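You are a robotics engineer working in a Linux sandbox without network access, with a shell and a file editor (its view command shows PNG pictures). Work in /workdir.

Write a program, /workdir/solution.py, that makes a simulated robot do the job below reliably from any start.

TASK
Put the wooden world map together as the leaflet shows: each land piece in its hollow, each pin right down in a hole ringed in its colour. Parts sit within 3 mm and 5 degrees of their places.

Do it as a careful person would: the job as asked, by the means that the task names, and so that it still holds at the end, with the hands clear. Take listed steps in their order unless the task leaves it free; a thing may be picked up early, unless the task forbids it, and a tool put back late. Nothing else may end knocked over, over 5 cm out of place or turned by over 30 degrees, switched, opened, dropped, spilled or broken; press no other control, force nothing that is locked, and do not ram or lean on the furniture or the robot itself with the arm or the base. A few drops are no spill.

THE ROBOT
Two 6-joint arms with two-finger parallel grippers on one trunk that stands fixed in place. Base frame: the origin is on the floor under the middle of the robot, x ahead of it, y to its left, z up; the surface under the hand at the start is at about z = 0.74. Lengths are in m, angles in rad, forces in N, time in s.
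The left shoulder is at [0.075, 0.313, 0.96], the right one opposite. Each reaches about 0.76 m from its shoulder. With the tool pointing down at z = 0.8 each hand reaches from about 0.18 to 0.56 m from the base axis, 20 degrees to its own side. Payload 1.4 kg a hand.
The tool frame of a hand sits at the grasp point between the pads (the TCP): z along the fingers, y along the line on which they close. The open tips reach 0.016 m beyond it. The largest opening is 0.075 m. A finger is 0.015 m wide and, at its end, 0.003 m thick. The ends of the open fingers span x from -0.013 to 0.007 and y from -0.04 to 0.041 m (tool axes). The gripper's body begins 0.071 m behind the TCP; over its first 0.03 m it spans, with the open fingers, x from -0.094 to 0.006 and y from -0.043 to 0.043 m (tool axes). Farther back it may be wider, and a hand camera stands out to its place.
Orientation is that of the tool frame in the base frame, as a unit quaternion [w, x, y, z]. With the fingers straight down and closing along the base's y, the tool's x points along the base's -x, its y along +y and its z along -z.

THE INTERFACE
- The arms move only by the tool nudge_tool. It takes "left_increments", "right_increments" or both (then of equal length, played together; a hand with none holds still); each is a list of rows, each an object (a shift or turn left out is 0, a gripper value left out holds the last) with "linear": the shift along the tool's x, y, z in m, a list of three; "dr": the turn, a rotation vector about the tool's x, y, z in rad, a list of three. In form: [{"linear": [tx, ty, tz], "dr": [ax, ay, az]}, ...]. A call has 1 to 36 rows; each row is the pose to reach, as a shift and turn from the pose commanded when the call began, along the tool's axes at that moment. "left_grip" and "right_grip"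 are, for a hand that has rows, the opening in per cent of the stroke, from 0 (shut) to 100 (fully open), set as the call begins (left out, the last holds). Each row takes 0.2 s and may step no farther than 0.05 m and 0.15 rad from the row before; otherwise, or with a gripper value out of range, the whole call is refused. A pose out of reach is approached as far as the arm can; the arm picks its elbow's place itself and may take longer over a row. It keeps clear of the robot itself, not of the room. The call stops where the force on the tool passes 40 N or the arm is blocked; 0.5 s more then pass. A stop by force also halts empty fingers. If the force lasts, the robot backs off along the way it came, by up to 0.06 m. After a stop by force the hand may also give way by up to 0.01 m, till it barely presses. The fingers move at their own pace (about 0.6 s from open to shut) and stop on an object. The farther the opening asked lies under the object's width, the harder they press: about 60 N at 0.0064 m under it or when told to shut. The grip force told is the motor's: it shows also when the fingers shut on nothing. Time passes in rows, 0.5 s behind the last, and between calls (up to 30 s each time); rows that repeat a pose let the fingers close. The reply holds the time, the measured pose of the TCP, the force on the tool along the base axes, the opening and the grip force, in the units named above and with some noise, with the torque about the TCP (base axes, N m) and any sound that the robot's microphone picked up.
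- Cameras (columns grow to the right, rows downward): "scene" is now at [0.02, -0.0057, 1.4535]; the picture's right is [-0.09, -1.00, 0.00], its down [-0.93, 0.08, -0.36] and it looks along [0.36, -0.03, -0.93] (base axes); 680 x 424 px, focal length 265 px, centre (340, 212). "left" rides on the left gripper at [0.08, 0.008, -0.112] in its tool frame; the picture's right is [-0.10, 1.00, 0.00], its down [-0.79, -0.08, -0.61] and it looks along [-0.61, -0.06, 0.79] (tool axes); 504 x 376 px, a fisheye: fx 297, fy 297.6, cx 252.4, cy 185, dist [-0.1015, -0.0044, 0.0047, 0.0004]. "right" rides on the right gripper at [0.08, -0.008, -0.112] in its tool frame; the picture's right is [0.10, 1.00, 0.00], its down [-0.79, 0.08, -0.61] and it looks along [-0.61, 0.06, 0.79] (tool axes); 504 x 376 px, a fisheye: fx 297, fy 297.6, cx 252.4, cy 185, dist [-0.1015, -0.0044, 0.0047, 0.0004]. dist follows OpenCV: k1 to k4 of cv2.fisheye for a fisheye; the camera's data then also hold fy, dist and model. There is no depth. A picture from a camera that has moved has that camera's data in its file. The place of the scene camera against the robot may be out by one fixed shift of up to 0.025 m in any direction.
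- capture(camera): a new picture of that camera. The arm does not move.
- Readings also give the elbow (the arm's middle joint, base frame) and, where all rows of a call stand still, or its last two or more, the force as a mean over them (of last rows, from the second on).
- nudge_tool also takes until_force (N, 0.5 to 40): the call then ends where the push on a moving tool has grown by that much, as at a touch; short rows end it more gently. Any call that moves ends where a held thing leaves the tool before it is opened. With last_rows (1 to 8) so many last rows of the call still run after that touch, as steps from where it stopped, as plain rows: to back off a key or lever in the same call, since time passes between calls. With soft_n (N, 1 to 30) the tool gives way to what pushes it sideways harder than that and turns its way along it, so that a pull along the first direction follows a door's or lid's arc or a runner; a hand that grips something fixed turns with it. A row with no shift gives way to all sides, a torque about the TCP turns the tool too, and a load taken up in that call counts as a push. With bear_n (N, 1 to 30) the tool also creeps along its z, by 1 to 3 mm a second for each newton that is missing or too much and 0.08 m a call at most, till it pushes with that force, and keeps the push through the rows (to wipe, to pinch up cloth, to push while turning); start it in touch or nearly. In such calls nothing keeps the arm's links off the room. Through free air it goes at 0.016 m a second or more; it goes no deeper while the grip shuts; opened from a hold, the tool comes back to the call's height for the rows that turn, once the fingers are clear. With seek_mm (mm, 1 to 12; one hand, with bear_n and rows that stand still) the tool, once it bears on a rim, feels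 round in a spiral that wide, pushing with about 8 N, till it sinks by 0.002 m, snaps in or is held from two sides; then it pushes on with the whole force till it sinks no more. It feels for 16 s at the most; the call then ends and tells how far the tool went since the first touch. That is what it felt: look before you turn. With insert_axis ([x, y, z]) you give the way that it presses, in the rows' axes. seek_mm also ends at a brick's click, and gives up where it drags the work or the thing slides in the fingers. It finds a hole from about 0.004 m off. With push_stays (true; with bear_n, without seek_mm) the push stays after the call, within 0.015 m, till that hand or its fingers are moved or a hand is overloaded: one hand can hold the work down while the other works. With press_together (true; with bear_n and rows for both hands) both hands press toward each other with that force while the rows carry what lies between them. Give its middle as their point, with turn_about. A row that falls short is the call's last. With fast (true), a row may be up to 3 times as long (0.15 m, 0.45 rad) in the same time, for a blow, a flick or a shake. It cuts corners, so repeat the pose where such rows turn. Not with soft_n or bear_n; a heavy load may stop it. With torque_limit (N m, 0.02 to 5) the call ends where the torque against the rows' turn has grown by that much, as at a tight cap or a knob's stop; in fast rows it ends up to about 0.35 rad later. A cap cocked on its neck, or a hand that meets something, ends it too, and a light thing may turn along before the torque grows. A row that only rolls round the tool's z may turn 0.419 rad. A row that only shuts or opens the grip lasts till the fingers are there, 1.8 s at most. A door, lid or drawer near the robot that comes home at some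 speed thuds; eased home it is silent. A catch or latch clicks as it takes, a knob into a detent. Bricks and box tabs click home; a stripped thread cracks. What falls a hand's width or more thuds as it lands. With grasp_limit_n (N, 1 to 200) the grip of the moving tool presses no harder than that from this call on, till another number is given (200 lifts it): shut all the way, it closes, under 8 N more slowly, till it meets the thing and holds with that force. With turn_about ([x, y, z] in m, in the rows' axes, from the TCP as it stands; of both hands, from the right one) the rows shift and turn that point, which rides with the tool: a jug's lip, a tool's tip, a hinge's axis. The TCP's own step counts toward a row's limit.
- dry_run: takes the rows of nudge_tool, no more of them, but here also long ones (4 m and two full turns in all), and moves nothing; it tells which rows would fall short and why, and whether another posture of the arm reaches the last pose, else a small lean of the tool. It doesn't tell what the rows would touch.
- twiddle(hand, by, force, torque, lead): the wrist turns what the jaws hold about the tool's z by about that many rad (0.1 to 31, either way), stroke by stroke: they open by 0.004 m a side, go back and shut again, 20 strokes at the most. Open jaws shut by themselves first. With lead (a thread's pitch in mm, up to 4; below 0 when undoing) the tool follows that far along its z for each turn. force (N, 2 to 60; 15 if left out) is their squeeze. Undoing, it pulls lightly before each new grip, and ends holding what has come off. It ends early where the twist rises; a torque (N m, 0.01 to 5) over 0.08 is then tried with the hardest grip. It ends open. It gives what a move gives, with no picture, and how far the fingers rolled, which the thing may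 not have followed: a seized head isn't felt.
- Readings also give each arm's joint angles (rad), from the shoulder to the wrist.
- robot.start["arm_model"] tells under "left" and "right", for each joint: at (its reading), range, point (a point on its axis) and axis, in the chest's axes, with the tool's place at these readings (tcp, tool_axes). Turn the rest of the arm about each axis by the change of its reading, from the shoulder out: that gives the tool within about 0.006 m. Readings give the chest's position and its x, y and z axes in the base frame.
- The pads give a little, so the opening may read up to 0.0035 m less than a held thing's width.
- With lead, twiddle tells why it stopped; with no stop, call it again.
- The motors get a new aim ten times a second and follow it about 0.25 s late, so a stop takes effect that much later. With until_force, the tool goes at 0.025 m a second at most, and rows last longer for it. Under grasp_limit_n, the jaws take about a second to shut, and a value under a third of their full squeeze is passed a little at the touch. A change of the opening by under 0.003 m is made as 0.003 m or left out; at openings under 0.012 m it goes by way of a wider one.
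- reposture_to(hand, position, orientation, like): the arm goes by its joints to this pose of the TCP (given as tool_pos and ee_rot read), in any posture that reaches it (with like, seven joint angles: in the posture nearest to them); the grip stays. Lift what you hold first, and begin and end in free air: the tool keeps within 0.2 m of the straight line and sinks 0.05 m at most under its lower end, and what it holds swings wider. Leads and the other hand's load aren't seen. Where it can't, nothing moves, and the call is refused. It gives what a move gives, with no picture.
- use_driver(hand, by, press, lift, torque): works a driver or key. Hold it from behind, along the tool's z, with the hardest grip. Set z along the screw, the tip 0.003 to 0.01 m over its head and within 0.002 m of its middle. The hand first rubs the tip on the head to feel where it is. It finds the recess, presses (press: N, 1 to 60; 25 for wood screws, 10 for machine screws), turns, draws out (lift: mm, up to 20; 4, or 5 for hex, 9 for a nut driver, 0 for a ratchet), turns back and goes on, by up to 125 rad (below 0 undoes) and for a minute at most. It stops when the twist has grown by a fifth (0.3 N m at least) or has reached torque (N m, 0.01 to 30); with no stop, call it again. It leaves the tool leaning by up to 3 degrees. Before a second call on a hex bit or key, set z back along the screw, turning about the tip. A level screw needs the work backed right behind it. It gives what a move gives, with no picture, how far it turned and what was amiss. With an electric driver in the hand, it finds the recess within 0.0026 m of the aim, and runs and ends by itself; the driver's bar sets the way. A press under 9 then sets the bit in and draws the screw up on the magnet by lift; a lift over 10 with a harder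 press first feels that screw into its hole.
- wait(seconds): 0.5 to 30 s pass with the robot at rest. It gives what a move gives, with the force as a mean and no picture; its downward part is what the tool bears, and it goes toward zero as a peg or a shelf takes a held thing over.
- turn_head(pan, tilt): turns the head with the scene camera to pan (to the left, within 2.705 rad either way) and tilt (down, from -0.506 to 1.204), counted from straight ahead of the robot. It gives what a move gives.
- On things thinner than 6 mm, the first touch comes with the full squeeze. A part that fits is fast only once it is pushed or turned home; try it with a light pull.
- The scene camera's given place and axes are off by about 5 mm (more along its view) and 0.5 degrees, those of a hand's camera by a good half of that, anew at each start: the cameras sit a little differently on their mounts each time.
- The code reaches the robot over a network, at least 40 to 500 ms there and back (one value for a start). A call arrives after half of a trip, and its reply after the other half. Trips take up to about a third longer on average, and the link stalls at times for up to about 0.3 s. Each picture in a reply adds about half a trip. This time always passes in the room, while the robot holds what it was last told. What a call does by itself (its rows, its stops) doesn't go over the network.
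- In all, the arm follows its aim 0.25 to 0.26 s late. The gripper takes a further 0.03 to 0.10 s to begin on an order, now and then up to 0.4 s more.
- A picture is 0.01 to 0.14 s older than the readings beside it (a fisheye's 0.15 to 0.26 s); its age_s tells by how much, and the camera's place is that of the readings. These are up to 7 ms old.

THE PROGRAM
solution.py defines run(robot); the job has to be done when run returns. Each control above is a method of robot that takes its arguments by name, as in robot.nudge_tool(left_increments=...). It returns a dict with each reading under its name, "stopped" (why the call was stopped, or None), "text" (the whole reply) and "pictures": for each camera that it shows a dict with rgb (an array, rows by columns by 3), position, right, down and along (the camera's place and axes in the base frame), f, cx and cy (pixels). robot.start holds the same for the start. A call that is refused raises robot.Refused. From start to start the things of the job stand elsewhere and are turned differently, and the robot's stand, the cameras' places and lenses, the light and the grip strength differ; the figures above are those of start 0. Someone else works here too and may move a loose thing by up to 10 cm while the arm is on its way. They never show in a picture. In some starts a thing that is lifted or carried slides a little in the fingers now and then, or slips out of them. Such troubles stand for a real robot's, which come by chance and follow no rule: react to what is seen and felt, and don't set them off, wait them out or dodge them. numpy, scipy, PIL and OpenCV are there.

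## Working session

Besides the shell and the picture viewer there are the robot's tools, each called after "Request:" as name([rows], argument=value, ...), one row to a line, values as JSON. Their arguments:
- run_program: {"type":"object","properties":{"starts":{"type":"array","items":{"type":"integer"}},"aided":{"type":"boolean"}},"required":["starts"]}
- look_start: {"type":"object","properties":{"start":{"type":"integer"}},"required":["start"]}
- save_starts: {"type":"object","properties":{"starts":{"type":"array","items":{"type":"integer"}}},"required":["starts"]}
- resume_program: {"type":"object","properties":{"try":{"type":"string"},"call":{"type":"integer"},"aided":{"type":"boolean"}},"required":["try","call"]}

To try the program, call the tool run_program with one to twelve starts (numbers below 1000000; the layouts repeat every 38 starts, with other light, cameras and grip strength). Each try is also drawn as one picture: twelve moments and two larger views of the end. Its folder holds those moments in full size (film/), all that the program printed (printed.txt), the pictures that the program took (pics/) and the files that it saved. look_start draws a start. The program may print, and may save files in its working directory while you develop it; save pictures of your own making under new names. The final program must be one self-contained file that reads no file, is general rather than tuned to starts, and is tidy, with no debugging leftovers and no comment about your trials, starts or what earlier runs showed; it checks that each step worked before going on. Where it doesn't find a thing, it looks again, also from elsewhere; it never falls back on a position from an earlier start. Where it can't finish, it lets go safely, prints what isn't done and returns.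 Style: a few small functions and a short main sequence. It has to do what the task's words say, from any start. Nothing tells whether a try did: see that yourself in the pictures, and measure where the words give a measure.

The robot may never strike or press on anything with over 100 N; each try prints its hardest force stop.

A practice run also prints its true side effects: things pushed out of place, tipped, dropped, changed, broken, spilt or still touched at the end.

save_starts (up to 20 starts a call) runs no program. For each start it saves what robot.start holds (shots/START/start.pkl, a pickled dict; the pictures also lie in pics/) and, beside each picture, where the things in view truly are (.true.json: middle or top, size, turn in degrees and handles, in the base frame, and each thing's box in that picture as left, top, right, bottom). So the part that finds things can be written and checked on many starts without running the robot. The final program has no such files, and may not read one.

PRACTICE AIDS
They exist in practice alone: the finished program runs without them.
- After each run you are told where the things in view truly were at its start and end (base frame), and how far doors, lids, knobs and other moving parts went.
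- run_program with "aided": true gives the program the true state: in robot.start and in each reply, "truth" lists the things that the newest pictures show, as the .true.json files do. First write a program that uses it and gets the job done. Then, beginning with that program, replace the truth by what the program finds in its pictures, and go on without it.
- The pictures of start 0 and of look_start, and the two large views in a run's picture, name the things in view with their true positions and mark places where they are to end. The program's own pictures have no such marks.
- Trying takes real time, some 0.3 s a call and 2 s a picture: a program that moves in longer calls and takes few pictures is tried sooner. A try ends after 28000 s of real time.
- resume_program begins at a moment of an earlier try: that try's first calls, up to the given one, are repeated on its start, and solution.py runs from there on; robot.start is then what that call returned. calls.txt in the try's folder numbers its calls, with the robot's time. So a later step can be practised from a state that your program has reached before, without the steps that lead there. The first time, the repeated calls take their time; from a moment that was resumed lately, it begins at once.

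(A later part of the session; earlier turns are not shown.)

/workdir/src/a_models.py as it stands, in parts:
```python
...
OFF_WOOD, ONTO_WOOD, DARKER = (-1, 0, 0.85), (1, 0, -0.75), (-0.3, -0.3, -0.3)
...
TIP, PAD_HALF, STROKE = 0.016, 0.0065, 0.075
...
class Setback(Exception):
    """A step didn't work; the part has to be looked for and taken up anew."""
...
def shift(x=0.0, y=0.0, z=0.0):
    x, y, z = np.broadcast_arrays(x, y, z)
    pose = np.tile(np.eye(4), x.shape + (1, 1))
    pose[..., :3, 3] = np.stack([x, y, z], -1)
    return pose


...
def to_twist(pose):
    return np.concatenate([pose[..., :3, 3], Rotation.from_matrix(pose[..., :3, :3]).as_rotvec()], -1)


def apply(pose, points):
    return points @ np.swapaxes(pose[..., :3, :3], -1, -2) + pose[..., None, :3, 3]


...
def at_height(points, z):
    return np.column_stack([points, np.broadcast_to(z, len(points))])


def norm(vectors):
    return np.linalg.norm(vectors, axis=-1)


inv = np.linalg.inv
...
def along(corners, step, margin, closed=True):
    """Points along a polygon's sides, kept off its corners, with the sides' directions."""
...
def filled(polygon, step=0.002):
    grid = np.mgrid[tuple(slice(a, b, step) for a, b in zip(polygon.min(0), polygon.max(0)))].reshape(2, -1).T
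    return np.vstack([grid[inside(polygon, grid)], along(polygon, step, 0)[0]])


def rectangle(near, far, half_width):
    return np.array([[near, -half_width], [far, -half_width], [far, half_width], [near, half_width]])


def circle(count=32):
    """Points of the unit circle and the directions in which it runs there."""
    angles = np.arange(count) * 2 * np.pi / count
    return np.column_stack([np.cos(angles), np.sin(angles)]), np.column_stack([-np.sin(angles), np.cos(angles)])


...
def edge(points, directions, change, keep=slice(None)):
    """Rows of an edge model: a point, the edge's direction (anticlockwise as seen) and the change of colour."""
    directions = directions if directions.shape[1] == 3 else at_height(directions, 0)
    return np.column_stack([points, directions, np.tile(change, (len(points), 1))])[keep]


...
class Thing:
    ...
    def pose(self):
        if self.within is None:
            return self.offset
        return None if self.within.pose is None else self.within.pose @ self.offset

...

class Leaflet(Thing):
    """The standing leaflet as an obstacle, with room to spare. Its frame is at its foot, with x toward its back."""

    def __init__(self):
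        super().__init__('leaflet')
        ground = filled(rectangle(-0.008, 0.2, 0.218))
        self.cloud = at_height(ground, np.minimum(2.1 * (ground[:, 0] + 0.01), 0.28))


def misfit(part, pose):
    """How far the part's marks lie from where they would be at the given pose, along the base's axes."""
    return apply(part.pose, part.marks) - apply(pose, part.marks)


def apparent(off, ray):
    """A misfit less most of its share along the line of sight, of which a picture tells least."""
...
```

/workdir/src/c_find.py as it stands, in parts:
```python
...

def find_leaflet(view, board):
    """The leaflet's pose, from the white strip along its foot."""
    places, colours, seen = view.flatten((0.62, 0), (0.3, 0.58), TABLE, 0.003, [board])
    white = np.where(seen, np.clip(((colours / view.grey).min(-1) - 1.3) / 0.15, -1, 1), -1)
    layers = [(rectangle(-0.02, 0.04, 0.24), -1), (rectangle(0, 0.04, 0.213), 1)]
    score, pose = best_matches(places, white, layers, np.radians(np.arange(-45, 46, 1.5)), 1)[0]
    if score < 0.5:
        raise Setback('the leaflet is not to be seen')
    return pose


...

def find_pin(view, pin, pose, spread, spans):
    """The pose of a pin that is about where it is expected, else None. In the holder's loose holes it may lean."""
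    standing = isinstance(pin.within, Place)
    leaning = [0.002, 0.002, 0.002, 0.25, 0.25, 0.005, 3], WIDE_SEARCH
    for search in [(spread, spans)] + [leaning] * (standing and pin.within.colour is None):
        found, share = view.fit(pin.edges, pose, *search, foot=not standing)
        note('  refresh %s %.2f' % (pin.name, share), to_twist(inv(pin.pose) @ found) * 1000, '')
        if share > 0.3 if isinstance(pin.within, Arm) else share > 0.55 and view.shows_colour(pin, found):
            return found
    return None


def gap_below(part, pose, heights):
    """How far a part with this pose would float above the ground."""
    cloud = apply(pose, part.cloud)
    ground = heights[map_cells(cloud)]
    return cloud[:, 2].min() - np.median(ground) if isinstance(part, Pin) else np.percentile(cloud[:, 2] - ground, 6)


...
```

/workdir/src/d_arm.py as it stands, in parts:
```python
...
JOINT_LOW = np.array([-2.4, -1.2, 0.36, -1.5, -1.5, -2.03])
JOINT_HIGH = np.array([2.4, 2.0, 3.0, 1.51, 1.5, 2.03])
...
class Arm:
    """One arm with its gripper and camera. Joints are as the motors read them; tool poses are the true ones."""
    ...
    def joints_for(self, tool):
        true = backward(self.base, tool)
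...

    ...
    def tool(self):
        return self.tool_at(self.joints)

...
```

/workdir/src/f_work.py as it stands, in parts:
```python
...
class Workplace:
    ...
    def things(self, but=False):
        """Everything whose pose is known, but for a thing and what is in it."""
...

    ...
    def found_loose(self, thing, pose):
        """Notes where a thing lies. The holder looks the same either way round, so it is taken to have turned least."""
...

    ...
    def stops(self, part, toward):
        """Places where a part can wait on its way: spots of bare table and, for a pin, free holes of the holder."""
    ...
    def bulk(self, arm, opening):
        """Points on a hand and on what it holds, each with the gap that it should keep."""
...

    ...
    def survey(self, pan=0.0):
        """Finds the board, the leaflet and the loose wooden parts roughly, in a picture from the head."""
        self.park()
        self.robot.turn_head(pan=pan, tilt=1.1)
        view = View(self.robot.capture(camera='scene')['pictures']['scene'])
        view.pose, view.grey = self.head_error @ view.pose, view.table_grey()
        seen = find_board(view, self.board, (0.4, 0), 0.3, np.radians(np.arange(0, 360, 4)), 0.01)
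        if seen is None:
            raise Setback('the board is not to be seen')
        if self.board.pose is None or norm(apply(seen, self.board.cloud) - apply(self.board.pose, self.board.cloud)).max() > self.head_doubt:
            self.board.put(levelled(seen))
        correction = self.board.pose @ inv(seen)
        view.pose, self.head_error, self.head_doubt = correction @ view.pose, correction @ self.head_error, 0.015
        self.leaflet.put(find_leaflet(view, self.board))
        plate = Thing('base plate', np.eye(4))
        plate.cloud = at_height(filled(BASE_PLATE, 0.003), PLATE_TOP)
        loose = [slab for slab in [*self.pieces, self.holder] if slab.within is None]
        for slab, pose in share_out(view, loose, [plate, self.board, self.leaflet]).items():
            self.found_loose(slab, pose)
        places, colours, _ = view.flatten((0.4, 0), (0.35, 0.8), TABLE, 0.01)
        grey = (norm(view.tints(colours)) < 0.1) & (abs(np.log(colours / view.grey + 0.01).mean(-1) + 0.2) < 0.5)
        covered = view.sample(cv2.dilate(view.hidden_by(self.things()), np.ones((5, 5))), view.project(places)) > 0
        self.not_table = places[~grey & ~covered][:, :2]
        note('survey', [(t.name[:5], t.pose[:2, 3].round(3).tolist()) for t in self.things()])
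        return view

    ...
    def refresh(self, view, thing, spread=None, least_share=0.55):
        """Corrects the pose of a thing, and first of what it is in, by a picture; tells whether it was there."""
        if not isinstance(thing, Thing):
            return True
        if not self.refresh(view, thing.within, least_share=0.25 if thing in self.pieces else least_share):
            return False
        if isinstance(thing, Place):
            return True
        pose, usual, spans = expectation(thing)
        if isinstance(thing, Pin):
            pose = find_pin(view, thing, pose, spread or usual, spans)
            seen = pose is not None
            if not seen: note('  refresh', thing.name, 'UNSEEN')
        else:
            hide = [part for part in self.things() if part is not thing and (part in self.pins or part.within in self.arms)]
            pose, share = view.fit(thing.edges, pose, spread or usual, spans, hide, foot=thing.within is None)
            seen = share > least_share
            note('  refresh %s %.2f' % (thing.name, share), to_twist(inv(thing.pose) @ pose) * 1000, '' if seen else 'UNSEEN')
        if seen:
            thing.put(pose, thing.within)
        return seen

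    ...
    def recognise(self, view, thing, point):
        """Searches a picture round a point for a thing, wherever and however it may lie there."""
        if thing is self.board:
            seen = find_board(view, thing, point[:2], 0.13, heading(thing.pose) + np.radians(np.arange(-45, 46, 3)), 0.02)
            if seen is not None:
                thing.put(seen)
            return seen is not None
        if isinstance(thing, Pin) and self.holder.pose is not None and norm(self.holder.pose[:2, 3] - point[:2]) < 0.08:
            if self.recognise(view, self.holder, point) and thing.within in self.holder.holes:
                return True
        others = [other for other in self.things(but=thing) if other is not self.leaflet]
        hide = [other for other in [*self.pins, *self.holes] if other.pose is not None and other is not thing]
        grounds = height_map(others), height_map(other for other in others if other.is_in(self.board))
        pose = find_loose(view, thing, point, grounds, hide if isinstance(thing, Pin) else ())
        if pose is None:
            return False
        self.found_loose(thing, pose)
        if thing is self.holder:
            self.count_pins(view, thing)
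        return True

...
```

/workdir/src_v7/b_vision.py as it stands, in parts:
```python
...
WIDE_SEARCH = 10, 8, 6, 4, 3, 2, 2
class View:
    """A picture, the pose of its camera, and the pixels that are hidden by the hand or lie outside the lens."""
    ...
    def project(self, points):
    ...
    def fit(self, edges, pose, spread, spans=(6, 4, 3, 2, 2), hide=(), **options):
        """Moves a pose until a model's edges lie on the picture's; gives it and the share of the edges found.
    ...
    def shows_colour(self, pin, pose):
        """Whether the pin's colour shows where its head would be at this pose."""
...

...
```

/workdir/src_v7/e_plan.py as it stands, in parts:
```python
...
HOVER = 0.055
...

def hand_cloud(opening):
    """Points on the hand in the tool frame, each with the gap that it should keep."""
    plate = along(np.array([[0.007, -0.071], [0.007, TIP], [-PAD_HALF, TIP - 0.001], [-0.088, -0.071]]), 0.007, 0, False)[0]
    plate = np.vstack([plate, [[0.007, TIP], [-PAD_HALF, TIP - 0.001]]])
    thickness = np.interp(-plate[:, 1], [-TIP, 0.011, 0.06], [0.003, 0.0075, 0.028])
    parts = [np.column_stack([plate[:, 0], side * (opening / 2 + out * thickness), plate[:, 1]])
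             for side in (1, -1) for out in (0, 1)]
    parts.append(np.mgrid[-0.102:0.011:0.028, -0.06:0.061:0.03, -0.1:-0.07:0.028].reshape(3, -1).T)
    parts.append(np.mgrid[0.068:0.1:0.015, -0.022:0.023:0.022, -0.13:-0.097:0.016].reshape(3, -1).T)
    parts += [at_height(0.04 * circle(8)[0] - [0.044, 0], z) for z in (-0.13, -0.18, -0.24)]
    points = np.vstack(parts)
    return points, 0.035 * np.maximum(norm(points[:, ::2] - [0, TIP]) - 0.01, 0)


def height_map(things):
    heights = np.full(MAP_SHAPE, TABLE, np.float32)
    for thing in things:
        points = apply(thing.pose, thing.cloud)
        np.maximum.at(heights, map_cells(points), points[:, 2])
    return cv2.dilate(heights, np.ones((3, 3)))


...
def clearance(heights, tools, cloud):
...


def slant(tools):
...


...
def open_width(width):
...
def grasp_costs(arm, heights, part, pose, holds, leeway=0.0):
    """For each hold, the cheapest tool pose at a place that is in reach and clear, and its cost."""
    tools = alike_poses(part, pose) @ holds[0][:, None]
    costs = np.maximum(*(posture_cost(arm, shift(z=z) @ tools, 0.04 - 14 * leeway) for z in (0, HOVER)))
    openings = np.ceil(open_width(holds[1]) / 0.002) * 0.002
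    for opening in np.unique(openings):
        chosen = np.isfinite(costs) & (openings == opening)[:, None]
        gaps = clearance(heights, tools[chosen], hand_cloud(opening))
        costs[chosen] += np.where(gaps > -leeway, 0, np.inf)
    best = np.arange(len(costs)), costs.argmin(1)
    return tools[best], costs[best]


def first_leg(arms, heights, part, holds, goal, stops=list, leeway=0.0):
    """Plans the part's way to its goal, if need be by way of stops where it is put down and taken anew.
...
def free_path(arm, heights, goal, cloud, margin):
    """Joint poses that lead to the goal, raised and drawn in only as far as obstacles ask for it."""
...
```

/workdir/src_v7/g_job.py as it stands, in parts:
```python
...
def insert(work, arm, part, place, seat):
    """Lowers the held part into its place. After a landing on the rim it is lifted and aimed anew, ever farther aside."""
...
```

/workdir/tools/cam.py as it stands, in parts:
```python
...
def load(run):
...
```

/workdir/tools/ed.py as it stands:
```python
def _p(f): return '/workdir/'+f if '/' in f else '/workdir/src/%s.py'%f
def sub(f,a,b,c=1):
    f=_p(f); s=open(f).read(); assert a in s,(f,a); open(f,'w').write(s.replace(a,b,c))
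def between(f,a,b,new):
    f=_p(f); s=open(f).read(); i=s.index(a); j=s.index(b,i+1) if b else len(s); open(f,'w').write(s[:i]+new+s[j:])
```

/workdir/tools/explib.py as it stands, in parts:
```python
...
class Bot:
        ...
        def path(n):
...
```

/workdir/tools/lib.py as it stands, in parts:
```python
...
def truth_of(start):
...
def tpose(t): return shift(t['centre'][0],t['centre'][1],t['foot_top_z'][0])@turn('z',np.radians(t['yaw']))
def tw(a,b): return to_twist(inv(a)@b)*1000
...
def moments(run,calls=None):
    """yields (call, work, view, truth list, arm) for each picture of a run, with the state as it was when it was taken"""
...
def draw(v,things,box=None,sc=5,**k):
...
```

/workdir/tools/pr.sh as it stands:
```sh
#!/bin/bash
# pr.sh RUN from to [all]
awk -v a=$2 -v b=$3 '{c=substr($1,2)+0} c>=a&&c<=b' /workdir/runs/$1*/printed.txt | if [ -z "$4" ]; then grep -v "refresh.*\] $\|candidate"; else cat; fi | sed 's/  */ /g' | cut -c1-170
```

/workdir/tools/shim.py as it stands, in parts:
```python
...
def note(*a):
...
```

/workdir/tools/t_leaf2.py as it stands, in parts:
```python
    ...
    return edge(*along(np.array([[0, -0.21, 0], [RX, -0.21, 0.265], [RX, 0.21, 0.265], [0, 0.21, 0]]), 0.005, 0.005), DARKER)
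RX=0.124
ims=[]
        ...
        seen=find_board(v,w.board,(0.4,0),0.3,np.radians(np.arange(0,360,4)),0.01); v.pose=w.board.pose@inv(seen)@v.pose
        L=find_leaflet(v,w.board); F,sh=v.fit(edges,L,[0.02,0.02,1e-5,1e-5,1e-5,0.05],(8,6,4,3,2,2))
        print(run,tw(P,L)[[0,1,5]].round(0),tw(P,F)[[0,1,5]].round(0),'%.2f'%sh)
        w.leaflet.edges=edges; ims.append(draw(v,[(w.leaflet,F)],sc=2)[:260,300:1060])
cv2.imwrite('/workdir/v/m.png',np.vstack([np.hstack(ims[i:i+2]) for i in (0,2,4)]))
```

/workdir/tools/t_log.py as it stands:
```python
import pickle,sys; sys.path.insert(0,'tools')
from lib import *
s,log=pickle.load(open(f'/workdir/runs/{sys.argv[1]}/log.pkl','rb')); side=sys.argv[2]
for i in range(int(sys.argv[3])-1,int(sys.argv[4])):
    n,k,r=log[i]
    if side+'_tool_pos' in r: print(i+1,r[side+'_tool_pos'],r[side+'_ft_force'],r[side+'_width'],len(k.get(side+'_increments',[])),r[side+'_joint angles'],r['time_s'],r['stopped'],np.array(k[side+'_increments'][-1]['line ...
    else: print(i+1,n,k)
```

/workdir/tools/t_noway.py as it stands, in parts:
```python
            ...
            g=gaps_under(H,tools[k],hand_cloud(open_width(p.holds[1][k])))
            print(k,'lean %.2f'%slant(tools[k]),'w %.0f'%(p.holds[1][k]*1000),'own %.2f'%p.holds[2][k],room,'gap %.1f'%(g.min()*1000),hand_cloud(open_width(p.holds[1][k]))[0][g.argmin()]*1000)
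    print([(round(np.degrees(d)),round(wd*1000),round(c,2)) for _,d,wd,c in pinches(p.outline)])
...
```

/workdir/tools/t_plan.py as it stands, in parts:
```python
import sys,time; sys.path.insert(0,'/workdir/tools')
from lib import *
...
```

View /workdir/v/m.png

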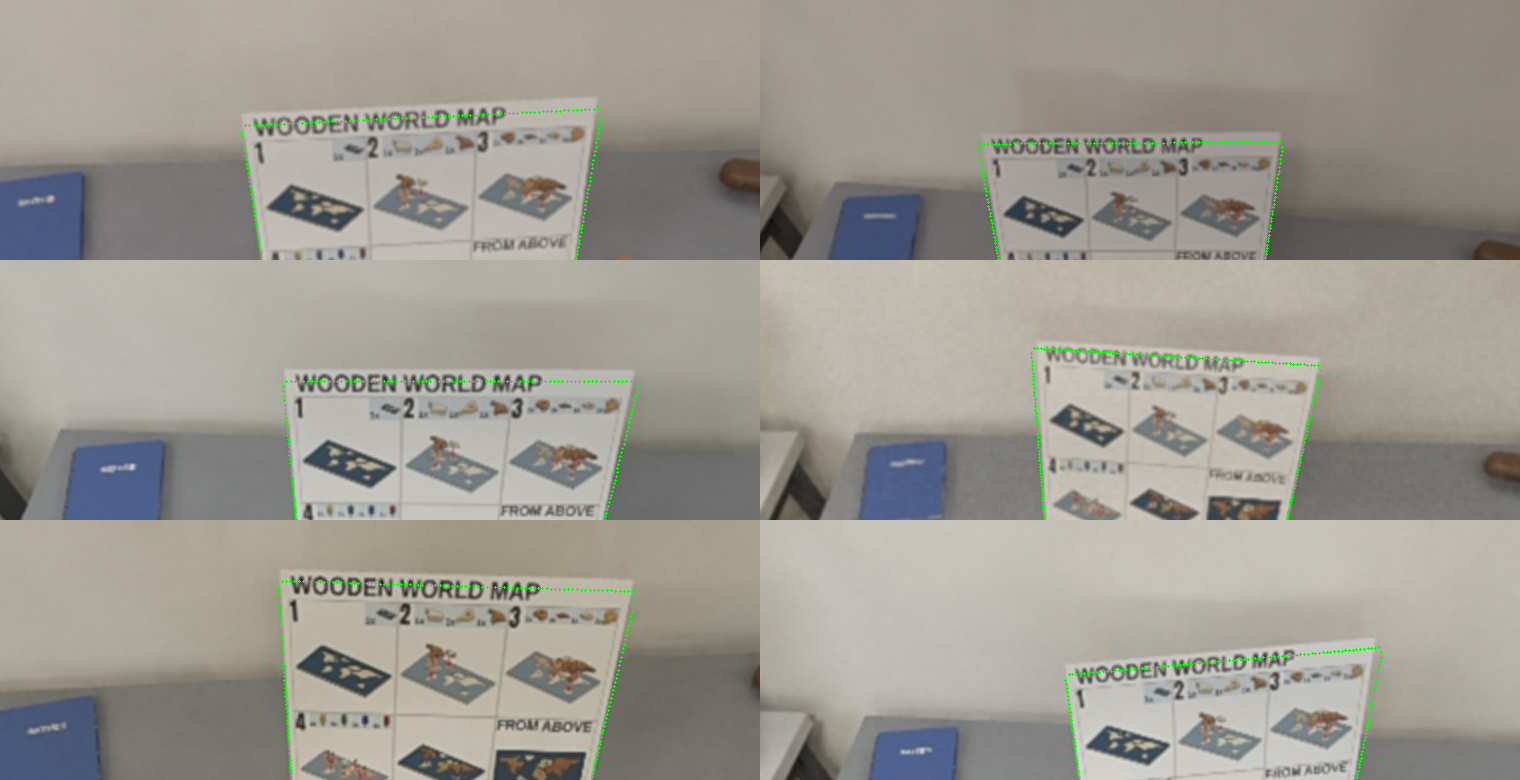

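```bash
cd /workdir && python - <<'E'
s=open('tools/t_leaf2.py').read()
s=s.replace('RX=0.124','RX=0.1406').replace("        L=find_leaflet","        B=tpose([t for n,k,r in log if n=='capture' for t in r.get('truth') or [] if 'board' in t['name']][0]); P=w.board.pose@inv(B)@P\n        L=find_leaflet")
s=s[:s.index("cv2.imwrite")]+'''
ims=[]
for c,w,v,_,a in moments('031_start365',{222,236}):
    F,sh=v.fit(edges,w.leaflet.pose,[0.01,0.01,0.003,0.005,0.005,0.02],(16,12,8,6,4,3,2,2)); print(c,tw(w.leaflet.pose,F),sh,F[:3,3])
    w.leaflet.edges=edges; ims+=[draw(v,[(w.leaflet,w.leaflet.pose)],sc=1),draw(v,[(w.leaflet,F)],sc=1)]
cv2.imwrite('/workdir/v/m.png',np.hstack(ims[:3]))
'''
open('tools/t_leaf2.py','w').write(s)
E
python tools/t_leaf2.py 031 027 029
```

```text
027_start228 [ 4. -2. -2.] [ 3.  2. -6.] 0.71
027_start245 [  3.   0. -25.] [  4.  -0. -13.] 1.00
027_start246 [ 2. -2.  7.] [ 3. -1.  8.] 1.00
027_start253 [ 1. -5.  1.] [ 2. -3.  2.] 0.96
027_start293 [ 5. -1. 12.] [5. 1. 3.] 0.73
027_start301 [ 1.  1. 10.] [ 3.  1. 15.] 0.97
029_start323 [ 6. -3. 10.] [4. 2. 7.] 0.90
029_start331 [ 5. -1. 11.] [4. 1. 4.] 0.73
029_start340 [4. 0. 9.] [ 3. -1.  3.] 0.72
031_start363 [  3.   1. -12.] [3. 3. 7.] 0.83
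031_start369 [ 4.  0. 14.] [4. 1. 3.] 1.00
031_start373 [  2.   0. -15.] [ 4. -1.  1.] 0.73
031_start377 [ 4. -3. 10.] [ 4.  1. 15.] 0.98
031_start379 [  4.  -6. -12.] [  4.  -2. -10.] 0.89
222 [ 2.39 -3.69 -0.03  5.76  4.52 19.74] 1.0 [0.63 0.02 0.74]
236 [ 4.85 -1.    0.18  5.96  4.73 20.12] 1.0 [0.63 0.02 0.74]
```

View /workdir/v/m.png

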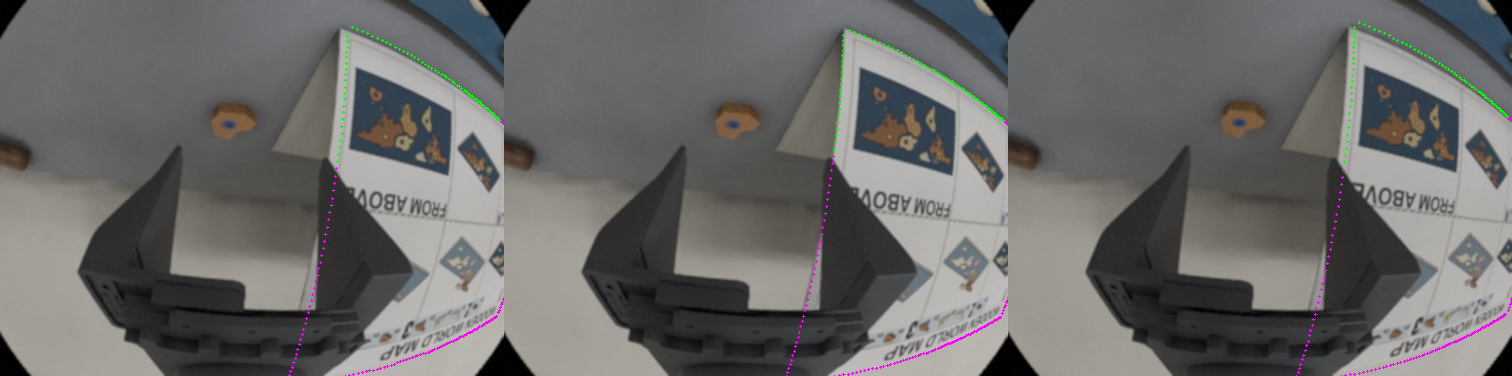

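```bash
cd /workdir && cat > tools/t_noway2.py <<'E'
import sys,re; sys.path.insert(0,'/workdir/tools')
from lib import *
import lib; lib.note=lambda *a:None
def edges(eye,foot=True):
    return edge(*along(np.array([[0, -0.21, 0], [.1406, -0.21, 0.265], [.1406, 0.21, 0.265], [0, 0.21, 0]]), 0.005, 0.005), DARKER)
for c,w,v,T,a in moments(sys.argv[1],{int(sys.argv[2])}):
    p=[p for p in w.pieces if p.name==sys.argv[3]][0]; w.recognise(v,p,p.pose[:3,3]); arm=w.arms[1]
    F,sh=v.fit(edges,w.leaflet.pose,[0.01,0.01,0.003,0.005,0.005,0.02],(16,12,8,6,4,3,2,2))
    print('piece in leaflet',(inv(F)@p.pose)[:3,3]*1000,(inv(w.leaflet.pose)@p.pose)[:3,3]*1000)
    tools=p.pose@p.holds[0]
    for k in range(len(tools)):
        rooms=[np.minimum(j-JOINT_LOW,JOINT_HIGH-j).min() for j in [arm.joints_for(shift(z=z)@tools[k]) for z in (0,HOVER)]]
        if min(rooms)>-0.015:
            C=hand_cloud(open_width(p.holds[1][k]))[0]; Q=apply(inv(F)@tools[k],C); d=np.where(Q[:,2]<1.885*Q[:,0]+0.02,-Q[:,1]-0.21,1)
            print(k,'lean %.2f'%slant(tools[k]),'dir %.0f'%np.degrees(np.arctan2(tools[k][1,2],tools[k][0,2])),np.array(rooms),'side gap %.1f'%(d.min()*1000),C[d.argmin()]*1000)
E
python tools/t_noway2.py 031_start365 222 Australia; python - <<'E'
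import sys; sys.path.insert(0,'/workdir/tools')
from lib import *
for s in range(38):
    T=truth_of(s); L=[t for t in T if 'leaflet' in t['name']]; A=[t for t in T if 'austr' in t['name']]; B=[t for t in T if 'board' in t['name']]
    if A and A[0]['centre'][0]>0.66: print(s,A[0]['centre'],A[0]['yaw'],L and (L[0]['centre'],L[0]['yaw']),B[0]['centre'],B[0]['yaw'])
E
cat tools/t_plan.py | head -40
```

```text
piece in leaflet [ 142.96 -272.05    2.35] [ 150.7  -272.88    0.1 ]
285 lean 0.88 dir -24 [0.11 0.02] side gap -28.7 [  10.   60. -100.]
294 lean 0.88 dir -18 [0.31 0.27] side gap -21.7 [  10.   60. -100.]
303 lean 0.88 dir -12 [0.28 0.24] side gap -11.4 [  10.   60. -100.]
312 lean 0.88 dir -6 [0.37 0.34] side gap -2.7 [  10.   60. -100.]
321 lean 0.88 dir 0 [0.4  0.37] side gap -1.9 [-102.   60.  -72.]
330 lean 0.88 dir 6 [0.37 0.34] side gap -1.8 [-102.   60.  -72.]
339 lean 0.88 dir 12 [0.32 0.28] side gap -0.9 [-102.   60.  -72.]
348 lean 0.88 dir 18 [0.21 0.16] side gap 0.9 [-102.   60.  -72.]
0 [0.673, -0.391, 0.747] 46.0 ([0.642, -0.064, 0.873], -85.0) [0.381, -0.069, 0.749] -86.0
23 [0.752, -0.268, 0.747] 150.0 [] [0.446, -0.063, 0.749] -95.0
31 [0.702, -0.263, 0.747] -68.0 [] [0.4, -0.031, 0.749] -86.0
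33 [0.702, -0.262, 0.747] -116.0 [] [0.441, 0.025, 0.749] -88.0
36 [0.747, -0.194, 0.747] 63.0 [] [0.415, 0.018, 0.749] -94.0
import sys,time; sys.path.insert(0,'/workdir/tools')
from lib import *
import lib
class R: pass
def scene(s):
    flip=s>=100; s%=100
    r=R(); r.start=pickle.load(open(f'/workdir/shots/{s}/start.pkl','rb'))
    w=Workplace(r); T=truth_of(s); by={t['name']:t for t in T}
    w.board.put(tpose(by['map board'])); w.not_table=np.array([[0.17,y] for y in np.arange(-.8,.8,.01)])
    if 'map leaflet' in by:
        t=by['map leaflet']; w.leaflet.put(shift(*t['centre'][:2],TABLE)@turn('z',np.radians(t['yaw']+90))@shift(-t['size'][1]/2))
    for p in w.pieces:
        if NAMES[p.name] in by: p.put(tpose(by[NAMES[p.name]]))
    pins=[t for t in T if 'map pin' in t['name']]; up=[t for t in pins if t['tilt']<10]
    if 'pin holder' in by: w.holder.put(tpose(by['pin holder']))
    elif up:
        P=apply(inv(tpose(up[0])),np.array([t['centre'] for t in up]))
        w.holder.put(levelled(tpose(up[0])@shift(*(P.min(0)+[.054,.018,0])[:2])))
    for t in pins:
        free=[p for p in w.pins if p.pose is None and t['name'].startswith(p.colour)]
        if not free: continue
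        if t['tilt']<10:
            h=min(w.holder.holes,key=lambda h:norm(h.pose[:3,3]-t['centre'])); free[0].put(h.pose,h)
        else: free[0].put(shift(*t['centre'][:2],TABLE+HEAD_RADIUS)@turn('z',np.radians(t['yaw']+(-90 if flip else 90)))@turn('y',np.pi/2)@shift(z=-.003))
    return w
if __name__=='__main__':
    notes=[]
    lib.note=lambda *a: notes.append(a)
    def bring(w,part,goal):
        if part.pose is None: out.append(part.name[:3]+'?'); part.put(goal.pose,goal); return
        txt=''
        for _ in range(5):
            try: arm,tool,width,place=first_leg(w.arms,height_map(w.things(but=part)),part,part.holds,goal,lambda:w.stops(part,goal.pose[:3,3]))
            except Setback: txt+='NOWAY'; part.put(goal.pose,goal); break
            part.put(part.pose); hold=inv(part.pose)@tool
            tools,c=grasp_costs(arm,height_map(w.things(but=part)),part,place.pose,(hold[None],np.array([width])),notes[-1][-1])
            l1,l2=np.degrees(np.arccos(np.clip([-tool[2,2],-tools[0][2,2]],-1,1)))+.5
            txt+='%s%d>%d%s '%(arm.name[0].upper()+'!'*(notes[-1][-1]>0)+'='*int(abs(width-.03)<1e-9),l1,l2,'' if place is goal else place.name[0])
            part.put(tools[0]@inv(hold),place if place.depth else None)
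            if place is goal: break
```

```bash
cd /workdir && ls runs/031_start365/film | head -20; python - <<'E'
import sys; sys.path.insert(0,'/workdir/tools')
from lib import *
ims=[]
for s in (0,5,9,14):
    st=pickle.load(open(f'/workdir/shots/{s}/start.pkl','rb')); r=type('R',(),{})(); r.start=st; v=View(st['pictures']['scene'])
    a=min([Arm(r,'left',1),Arm(r,'right',-1)],key=lambda a:abs(a.tool[1,3]))
    P=v.project(apply(a.tool,hand_cloud(STROKE)[0])); sc=3
    im=cv2.resize((255*(st['pictures']['scene']['rgb']/255.)**0.6).astype('uint8')[...,::-1],None,fx=sc,fy=sc,interpolation=cv2.INTER_CUBIC)
    for p in P: cv2.circle(im,tuple(int(c) for c in (p+.5)*sc),1,(0,255,0),-1)
    c=np.int32(P.mean(0)); ims.append(im[(c[1]-75)*sc:(c[1]+75)*sc,(c[0]-60)*sc:(c[0]+60)*sc])
cv2.imwrite('/workdir/v/m.png',np.hstack(ims))
E
```

```text
00_0s.png
01_23s.png
02_57s.png
03_94s.png
04_122s.png
05_152s.png
06_194s.png
07_245s.png
08_304s.png
09_401s.png
10_503s.png
11_589s.png
```

View /workdir/v/m.png

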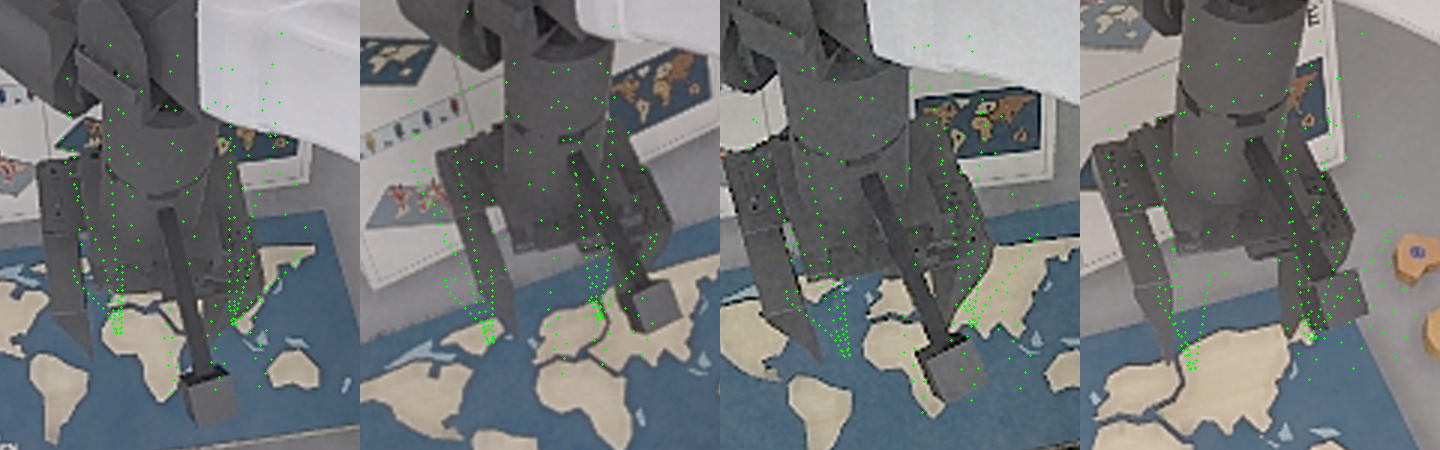

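```bash
cd /workdir && cat > /tmp/e2.py <<'E'
import sys; sys.path.insert(0,'/workdir/tools')
from ed import *
between('e_plan','def hand_cloud(','def height_map','''def hand_cloud(opening, spare=0.012):
    """Points on the hand in the tool frame and others a little beside its bulk, each with the gap to keep under it."""
    outline = np.array([[0.007, -0.08], [0.007, TIP], [-PAD_HALF, TIP - 0.001], [-0.094, -0.077]])
    plate = np.vstack([along(outline, 0.007, 0, False)[0], outline])
    thickness = np.interp(-plate[:, 1], [-TIP, 0.011, 0.035, 0.06], [0.003, 0.0075, 0.0175, 0.021])
    parts = [np.column_stack([plate[:, 0], side * (opening / 2 + out * thickness), plate[:, 1]])
             for side in (1, -1) for out in (0, 1)]
    parts.append(np.mgrid[-0.102:0.011:0.028, -0.045:0.046:0.03, -0.1:-0.07:0.028].reshape(3, -1).T)
    parts.append(np.mgrid[0.068:0.1:0.015, -0.022:0.023:0.022, -0.13:-0.097:0.016].reshape(3, -1).T)
    parts += [at_height(0.04 * circle(8)[0] - [0.044, 0], z) for z in (-0.13, -0.18, -0.24)]
    points = np.vstack(parts)
    flanks = points[(points[:, 2] < -0.035) & (abs(points[:, 1]) > opening / 2 + 0.005)]
    points = np.vstack([points, flanks + spare * np.sign(flanks) * [0, 1, 0]])
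    return points, 0.035 * np.maximum(norm(points[:, ::2] - [0, TIP]) - 0.01, 0)


''')
sub('e_plan','''    for opening in np.unique(openings):
        chosen = np.isfinite(costs) & (openings == opening)[:, None]
        gaps = clearance(heights, tools[chosen], hand_cloud(opening))
        costs[chosen] += np.where(gaps > -leeway, 0, np.inf)''','''    for opening, (spare, penalty) in itertools.product(np.unique(openings), ((0, np.inf), (0.012, 0.6))):
        chosen = np.isfinite(costs) & (openings == opening)[:, None]
        costs[chosen] += np.where(clearance(heights, tools[chosen], hand_cloud(opening, spare)) > -leeway, 0, penalty)''')
between('a_models','class Leaflet(','def misfit','''class Leaflet(Thing):
    """The standing leaflet as an obstacle. Its frame is at its foot, with x toward its back."""

    FACE = np.array([[0, -0.21, 0], [0.1406, -0.21, 0.265], [0.1406, 0.21, 0.265], [0, 0.21, 0]])

    def __init__(self):
        super().__init__('leaflet')
        ground = filled(rectangle(-0.006, 0.2, 0.212))
        self.cloud = at_height(ground, np.minimum(2 * (ground[:, 0] + 0.008), 0.28))

    def edges(self, eye, foot=True):
        return edge(*along(self.FACE, 0.005, 0.005), DARKER)


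''')
sub('c_find','''        raise Setback('the leaflet is not to be seen')
    return pose''','''        raise Setback('the leaflet is not to be seen')
    return view.fit(leaflet.edges, pose, [0.01, 0.01, 1e-5, 1e-5, 1e-5, 0.03])[0]''')
sub('c_find','def find_leaflet(view, board):','def find_leaflet(view, leaflet, board):')
sub('f_work','find_leaflet(view, self.board)','find_leaflet(view, self.leaflet, self.board)')
between('c_find','def find_pin(','def gap_below','''def fit_near(view, thing, pose, spread, spans, hide=()):
    """A thing's pose near the expected one, and the share of its edges found. One on the table may be farther off."""
    best = view.fit(thing.edges, pose, spread, spans, hide, foot=thing.within is None or is_held_pin(thing))
    if thing.within is None and best[1] < 0.8:
        fits = [view.fit(thing.edges, shift(*aside) @ pose, spread, spans, hide) for aside in 0.01 * circle(6)[0]]
        best = max([best] + [fit for fit in fits if fit[1] > 0.75], key=lambda fit: fit[1])
    note('  refresh %s %.2f' % (thing.name, best[1]), to_twist(inv(thing.pose) @ best[0]) * 1000, '' if best[1] > 0.55 else 'LOW')
    return best


def is_held_pin(thing):
    return isinstance(thing, Pin) and isinstance(thing.within, Arm)


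def find_pin(view, pin, pose, spread, spans):
    """The pose of a pin that is about where it is expected, else None. In the holder's loose holes it may lean."""
    leaning = [0.002, 0.002, 0.002, 0.25, 0.25, 0.005, 3], WIDE_SEARCH
    for search in [(spread, spans)] + [leaning] * (isinstance(pin.within, Place) and pin.within.colour is None):
        found, share = fit_near(view, pin, pose, *search)
        if share > 0.3 if is_held_pin(pin) else share > 0.55 and view.shows_colour(pin, found):
            return found
    return None


''')
sub('f_work','''            pose, share = view.fit(thing.edges, pose, spread or usual, spans, hide, foot=thing.within is None)
            seen = share > least_share
            note('  refresh %s %.2f' % (thing.name, share), to_twist(inv(thing.pose) @ pose) * 1000, '' if seen else 'UNSEEN')
''','''            pose, share = fit_near(view, thing, pose, spread or usual, spans, hide)
            seen = share > least_share
''')
sub('f_work','''        self.found_loose(thing, pose)
        if thing is self.holder:''','''        self.found_loose(thing, pose)
        if norm(self.leaflet.cloud[:, :2] - (inv(self.leaflet.pose) @ pose)[:2, 3]).min() < 0.1:
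            self.refresh(view, self.leaflet, least_share=0.75)
        if thing is self.holder:''')
E
python /tmp/e2.py && cat >> tools/t_noway2.py <<'E'
    print(tw(F,w.leaflet.pose)); lib.note=print
    H=height_map(t for t in w.things() if t is not p); arm,tool,width,place=first_leg(w.arms,H,p,p.holds,p.hollow,lambda:w.stops(p,p.hollow.pose[:3,3]))
    print(free_path(arm,height_map(w.things()),shift(z=HOVER)@tool,w.bulk(arm,STROKE),0.012))
E
python tools/t_noway2.py 031_start365 222 Australia; tools/pr.sh 031_start365 44 127 | cut -c1-140
```

```text
piece in leaflet [ 142.15 -273.21    4.22] [ 142.21 -273.13    4.09]
285 lean 0.88 dir -24 [0.11 0.02] side gap -25.3 [  10.   57. -100.]
294 lean 0.88 dir -18 [0.31 0.27] side gap -18.3 [  10.   57. -100.]
303 lean 0.88 dir -12 [0.28 0.24] side gap -10.9 [  7.    62.26 -80.  ]
312 lean 0.88 dir -6 [0.37 0.34] side gap -4.6 [  7.    62.75 -80.  ]
321 lean 0.88 dir 0 [0.4  0.37] side gap -3.8 [-94.    62.98 -77.  ]
330 lean 0.88 dir 6 [0.37 0.34] side gap -2.8 [-79.19  62.96 -61.43]
339 lean 0.88 dir 12 [0.32 0.28] side gap -1.3 [-79.19  63.   -61.43]
348 lean 0.88 dir 18 [0.21 0.16] side gap 0.8 [-79.19  63.57 -61.43]
[-0.   -0.06 -0.   -0.36 -0.26 -0.2 ]
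plan Australia right to spot on the table [0.26 0.12] cost 4.18 hold 330 lean 0.88 leeway 0.0
[array([ 0.08,  0.77,  1.17,  0.69, -0.03, -0.04]), array([ 0.05,  0.97,  1.24, -0.02,  0.03,  0.02]), array([0.05, 1.24, 0.7 , 0.25, 0.03, 0.02])]
 [44 p21 t114] pins ['blue', None, 'green', 'green', 'red', 'red', 'yellow', 'yellow']
 [47 p22 t123] survey [('board', [0.433, -0.061]), ('leafl', [0.626, 0.02]), ('pin h', [0.538, 0.267]), ('Green', [0.424, 0.266]), ('South',
 [61 p29 t156] pins ['blue', None, 'green', 'green', 'red', 'red', 'yellow', 'yellow']
 [61 p29 t156] streaks [nan nan]
 [63 p30 t161] pins ['blue', 'blue', 'green', 'green', 'red', 'red', 'yellow', 'yellow']
 [63 p30 t161] BRING Greenland hollow cpu 18
 [65 p31 t165] plan Greenland left to hollow [ 0.52 -0.01] cost 1.55 hold 74 lean 0.30 leeway 0.0
 [68 p32 t170] at [-1.62 -0.08 -1.27 2.44 -1.88 3.51] [-0.2 -0.7 0.3]
 [71 p33 t173] at [-0.61 -0.06 -0.19 1.49 -2.49 2.53] [0.2 0. 0.7]
 [72 p33 t175] width 42.9 39.5
 [78 p36 t186] INSERT Greenland [-0.95 4.29 7.88] [8.9 2.99 3.41] [-0.8 1.2 -0.1] T[0.533, -0.007] [0.762, 0.777] t1
 [80 p37 t190] INSERT Greenland [-2.42 3.89 4.6 ] [4.88 1.19 8.41] [-0.8 0.5 4.7] T[0.532, -0.008] [0.758, 0.774] t1
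 [82 p38 t194] INSERT Greenland [-2.32 2.81 5.01] [15.49 -2.8 7.59] [-2. 0.5 2.7] T[0.532, -0.009] [0.759, 0.773] t1
 [84 p39 t198] INSERT Greenland [-6.19 2.96 5.22] [ 8.77 -2.77 -3.77] [-0.1 -0.3 4.1] T[0.529, -0.009] [0.759, 0.774] t1
 [86 p40 t203] INSERT Greenland [-6.68 3.11 5.19] [ 9.76 -1.52 -6.08] [-0.3 0.4 3.4] T[0.528, -0.009] [0.759, 0.774] t1
 [88 p41 t207] INSERT Greenland [-8.28 3.92 5.39] [7.79 0.43 6.44] [-0.7 0.8 4. ] T[0.527, -0.008] [0.759, 0.774] t1
 [90 p42 t211] INSERT Greenland [-8.3 4.23 5.34] [ 9.37 2.29 -5.36] [0.1 0.5 3.8] T[0.527, -0.008] [0.759, 0.774] t1
 [92 p43 t216] INSERT Greenland [-7.58 3.8 5.21] [ 9.97 -0.69 -7.47] [-1.1 -0.7 5.8] T[0.527, -0.008] [0.759, 0.774] t1
 [94 p44 t220] INSERT Greenland [-6.74 3.55 5.23] [13.8 -1.69 -1.98] [-0.7 1.1 4.2] T[0.528, -0.008] [0.759, 0.774] t1
 [96 p45 t224] INSERT Greenland [-7.62 5.34 5.38] [13.2 0.85 -0.49] [-0.8 0.9 5.2] T[0.527, -0.007] [0.759, 0.774] t1
 [98 p46 t228] INSERT Greenland [-7.05 4.97 5.45] [12.09 -0.73 5.21] [-1.2 1. 5.2] T[0.528, -0.007] [0.759, 0.774] t1
 [100 p47 t233] INSERT Greenland [-6.68 4.78 5.45] [13.87 -1.9 6.16] [-1.1 0.1 4.3] T[0.528, -0.007] [0.759, 0.774] t1
 [102 p48 t237] INSERT Greenland [-7.21 5.19 5.45] [15.18 0.5 1.22] [-1.2 0.4 5.6] T[0.528, -0.007] [0.759, 0.774] t1
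 [104 p49 t241] INSERT Greenland [-6.11 4.48 5.38] [16.1 -1.84 1.92] [-0.3 1. 5.9] T[0.529, -0.008] [0.759, 0.774] t1
 [106 p50 t245] INSERT Greenland [-6.24 4.73 5.28] [12.2 0.57 -3.47] [-1. 0.9 5.8] T[0.529, -0.007] [0.759, 0.774] t1
 [106 p50 t245] SETBACK Greenland doesn't go into its hollow
 [115 p51 t268] plan Greenland left to hollow [ 0.53 -0.02] cost 1.84 hold 139 lean 0.60 leeway 0.0
 [118 p52 t275] at [-1.42 -0.16 -1.46 6.31 3.77 0.05] [0.7 0.9 0.1]
 [121 p53 t278] at [-0.71 -0.65 0.13 4.18 -3.17 -0.53] [0.5 0.2 0.9]
 [122 p53 t279] width 43.7 42.6
 [126 p55 t288] refresh Greenland 0.36 [-0.25 -0.32 -0.04 2.45 1.36 -1.87] UNSEEN
 [126 p55 t288] refresh Greenland 0.36 [-0.58 -0.23 0. 14.69 1.62 -6.28] UNSEEN
 [126 p55 t288] SETBACK the Greenland has slipped in the fingers
```

```bash
cd /workdir && python tools/t_over.py "Green+" 80 031_start365:123:126:78; grep "explain" runs/031_start365/printed.txt | cut -c1-150; python tools/t_log.py 031_start365 left 79 79;  python tools/t_log.py 031_start365 left 99 99; tools/pr.sh 031_start365 73 78 all
```

```text
      refresh Greenland 0.75 [ 0.08  0.2   0.01 10.27  3.52 -0.39] 
      refresh Greenland 0.95 [ -0.66   0.95  -0.66  14.27   6.63 -11.27] 
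      refresh Greenland 0.36 [-0.25 -0.32 -0.04  2.45  1.36 -1.87] LOW
   [36 p18 t90] explain 1.446722024915741
   [38 p19 t94] explain 1.5326990684026822
   [38 p19 t94] explain 1.1523241988259483
79 [0.5344, -0.0115, 0.7897] [-0.8, 0.5, 4.7] 0.0395 13 [0.56, 1.321, 0.0, 0.468, 1.012, 1.442, -0.227] 189.7 None [ 2.45 -1.   15.18] []
99 [0.5344, -0.0119, 0.7902] [-1.1, 0.1, 4.3] 0.0395 15 [0.557, 1.407, 0.0, 0.293, 1.115, 1.428, -0.236] 232.7 None [-0.08 -0.59  0.72] []
 [73 p34 t175] refresh Greenland 0.93 [ 1.03 0.38 -0.2 5.29 -5.86 29.14] 
 [76 p35 t183] refresh Greenland 0.64 [-0.51 -0.17 0.09 10.99 -6.18 -4.02] 
 [76 p35 t183] refresh board 0.98 [ 5.76 2.97 -0.26 5.25 -1.82 -12.63] 
 [78 p36 t186] refresh Greenland 0.75 [ 0.08 0.2 0.01 10.27 3.52 -0.39] 
 [78 p36 t186] refresh board 0.97 [ 3.9 1.71 1.23 1.03 -2.24 -6.42] 
 [78 p36 t186] INSERT Greenland [-0.95 4.29 7.88] [8.9 2.99 3.41] [-0.8 1.2 -0.1] T[0.533, -0.007] [0.762, 0.777] t1
```

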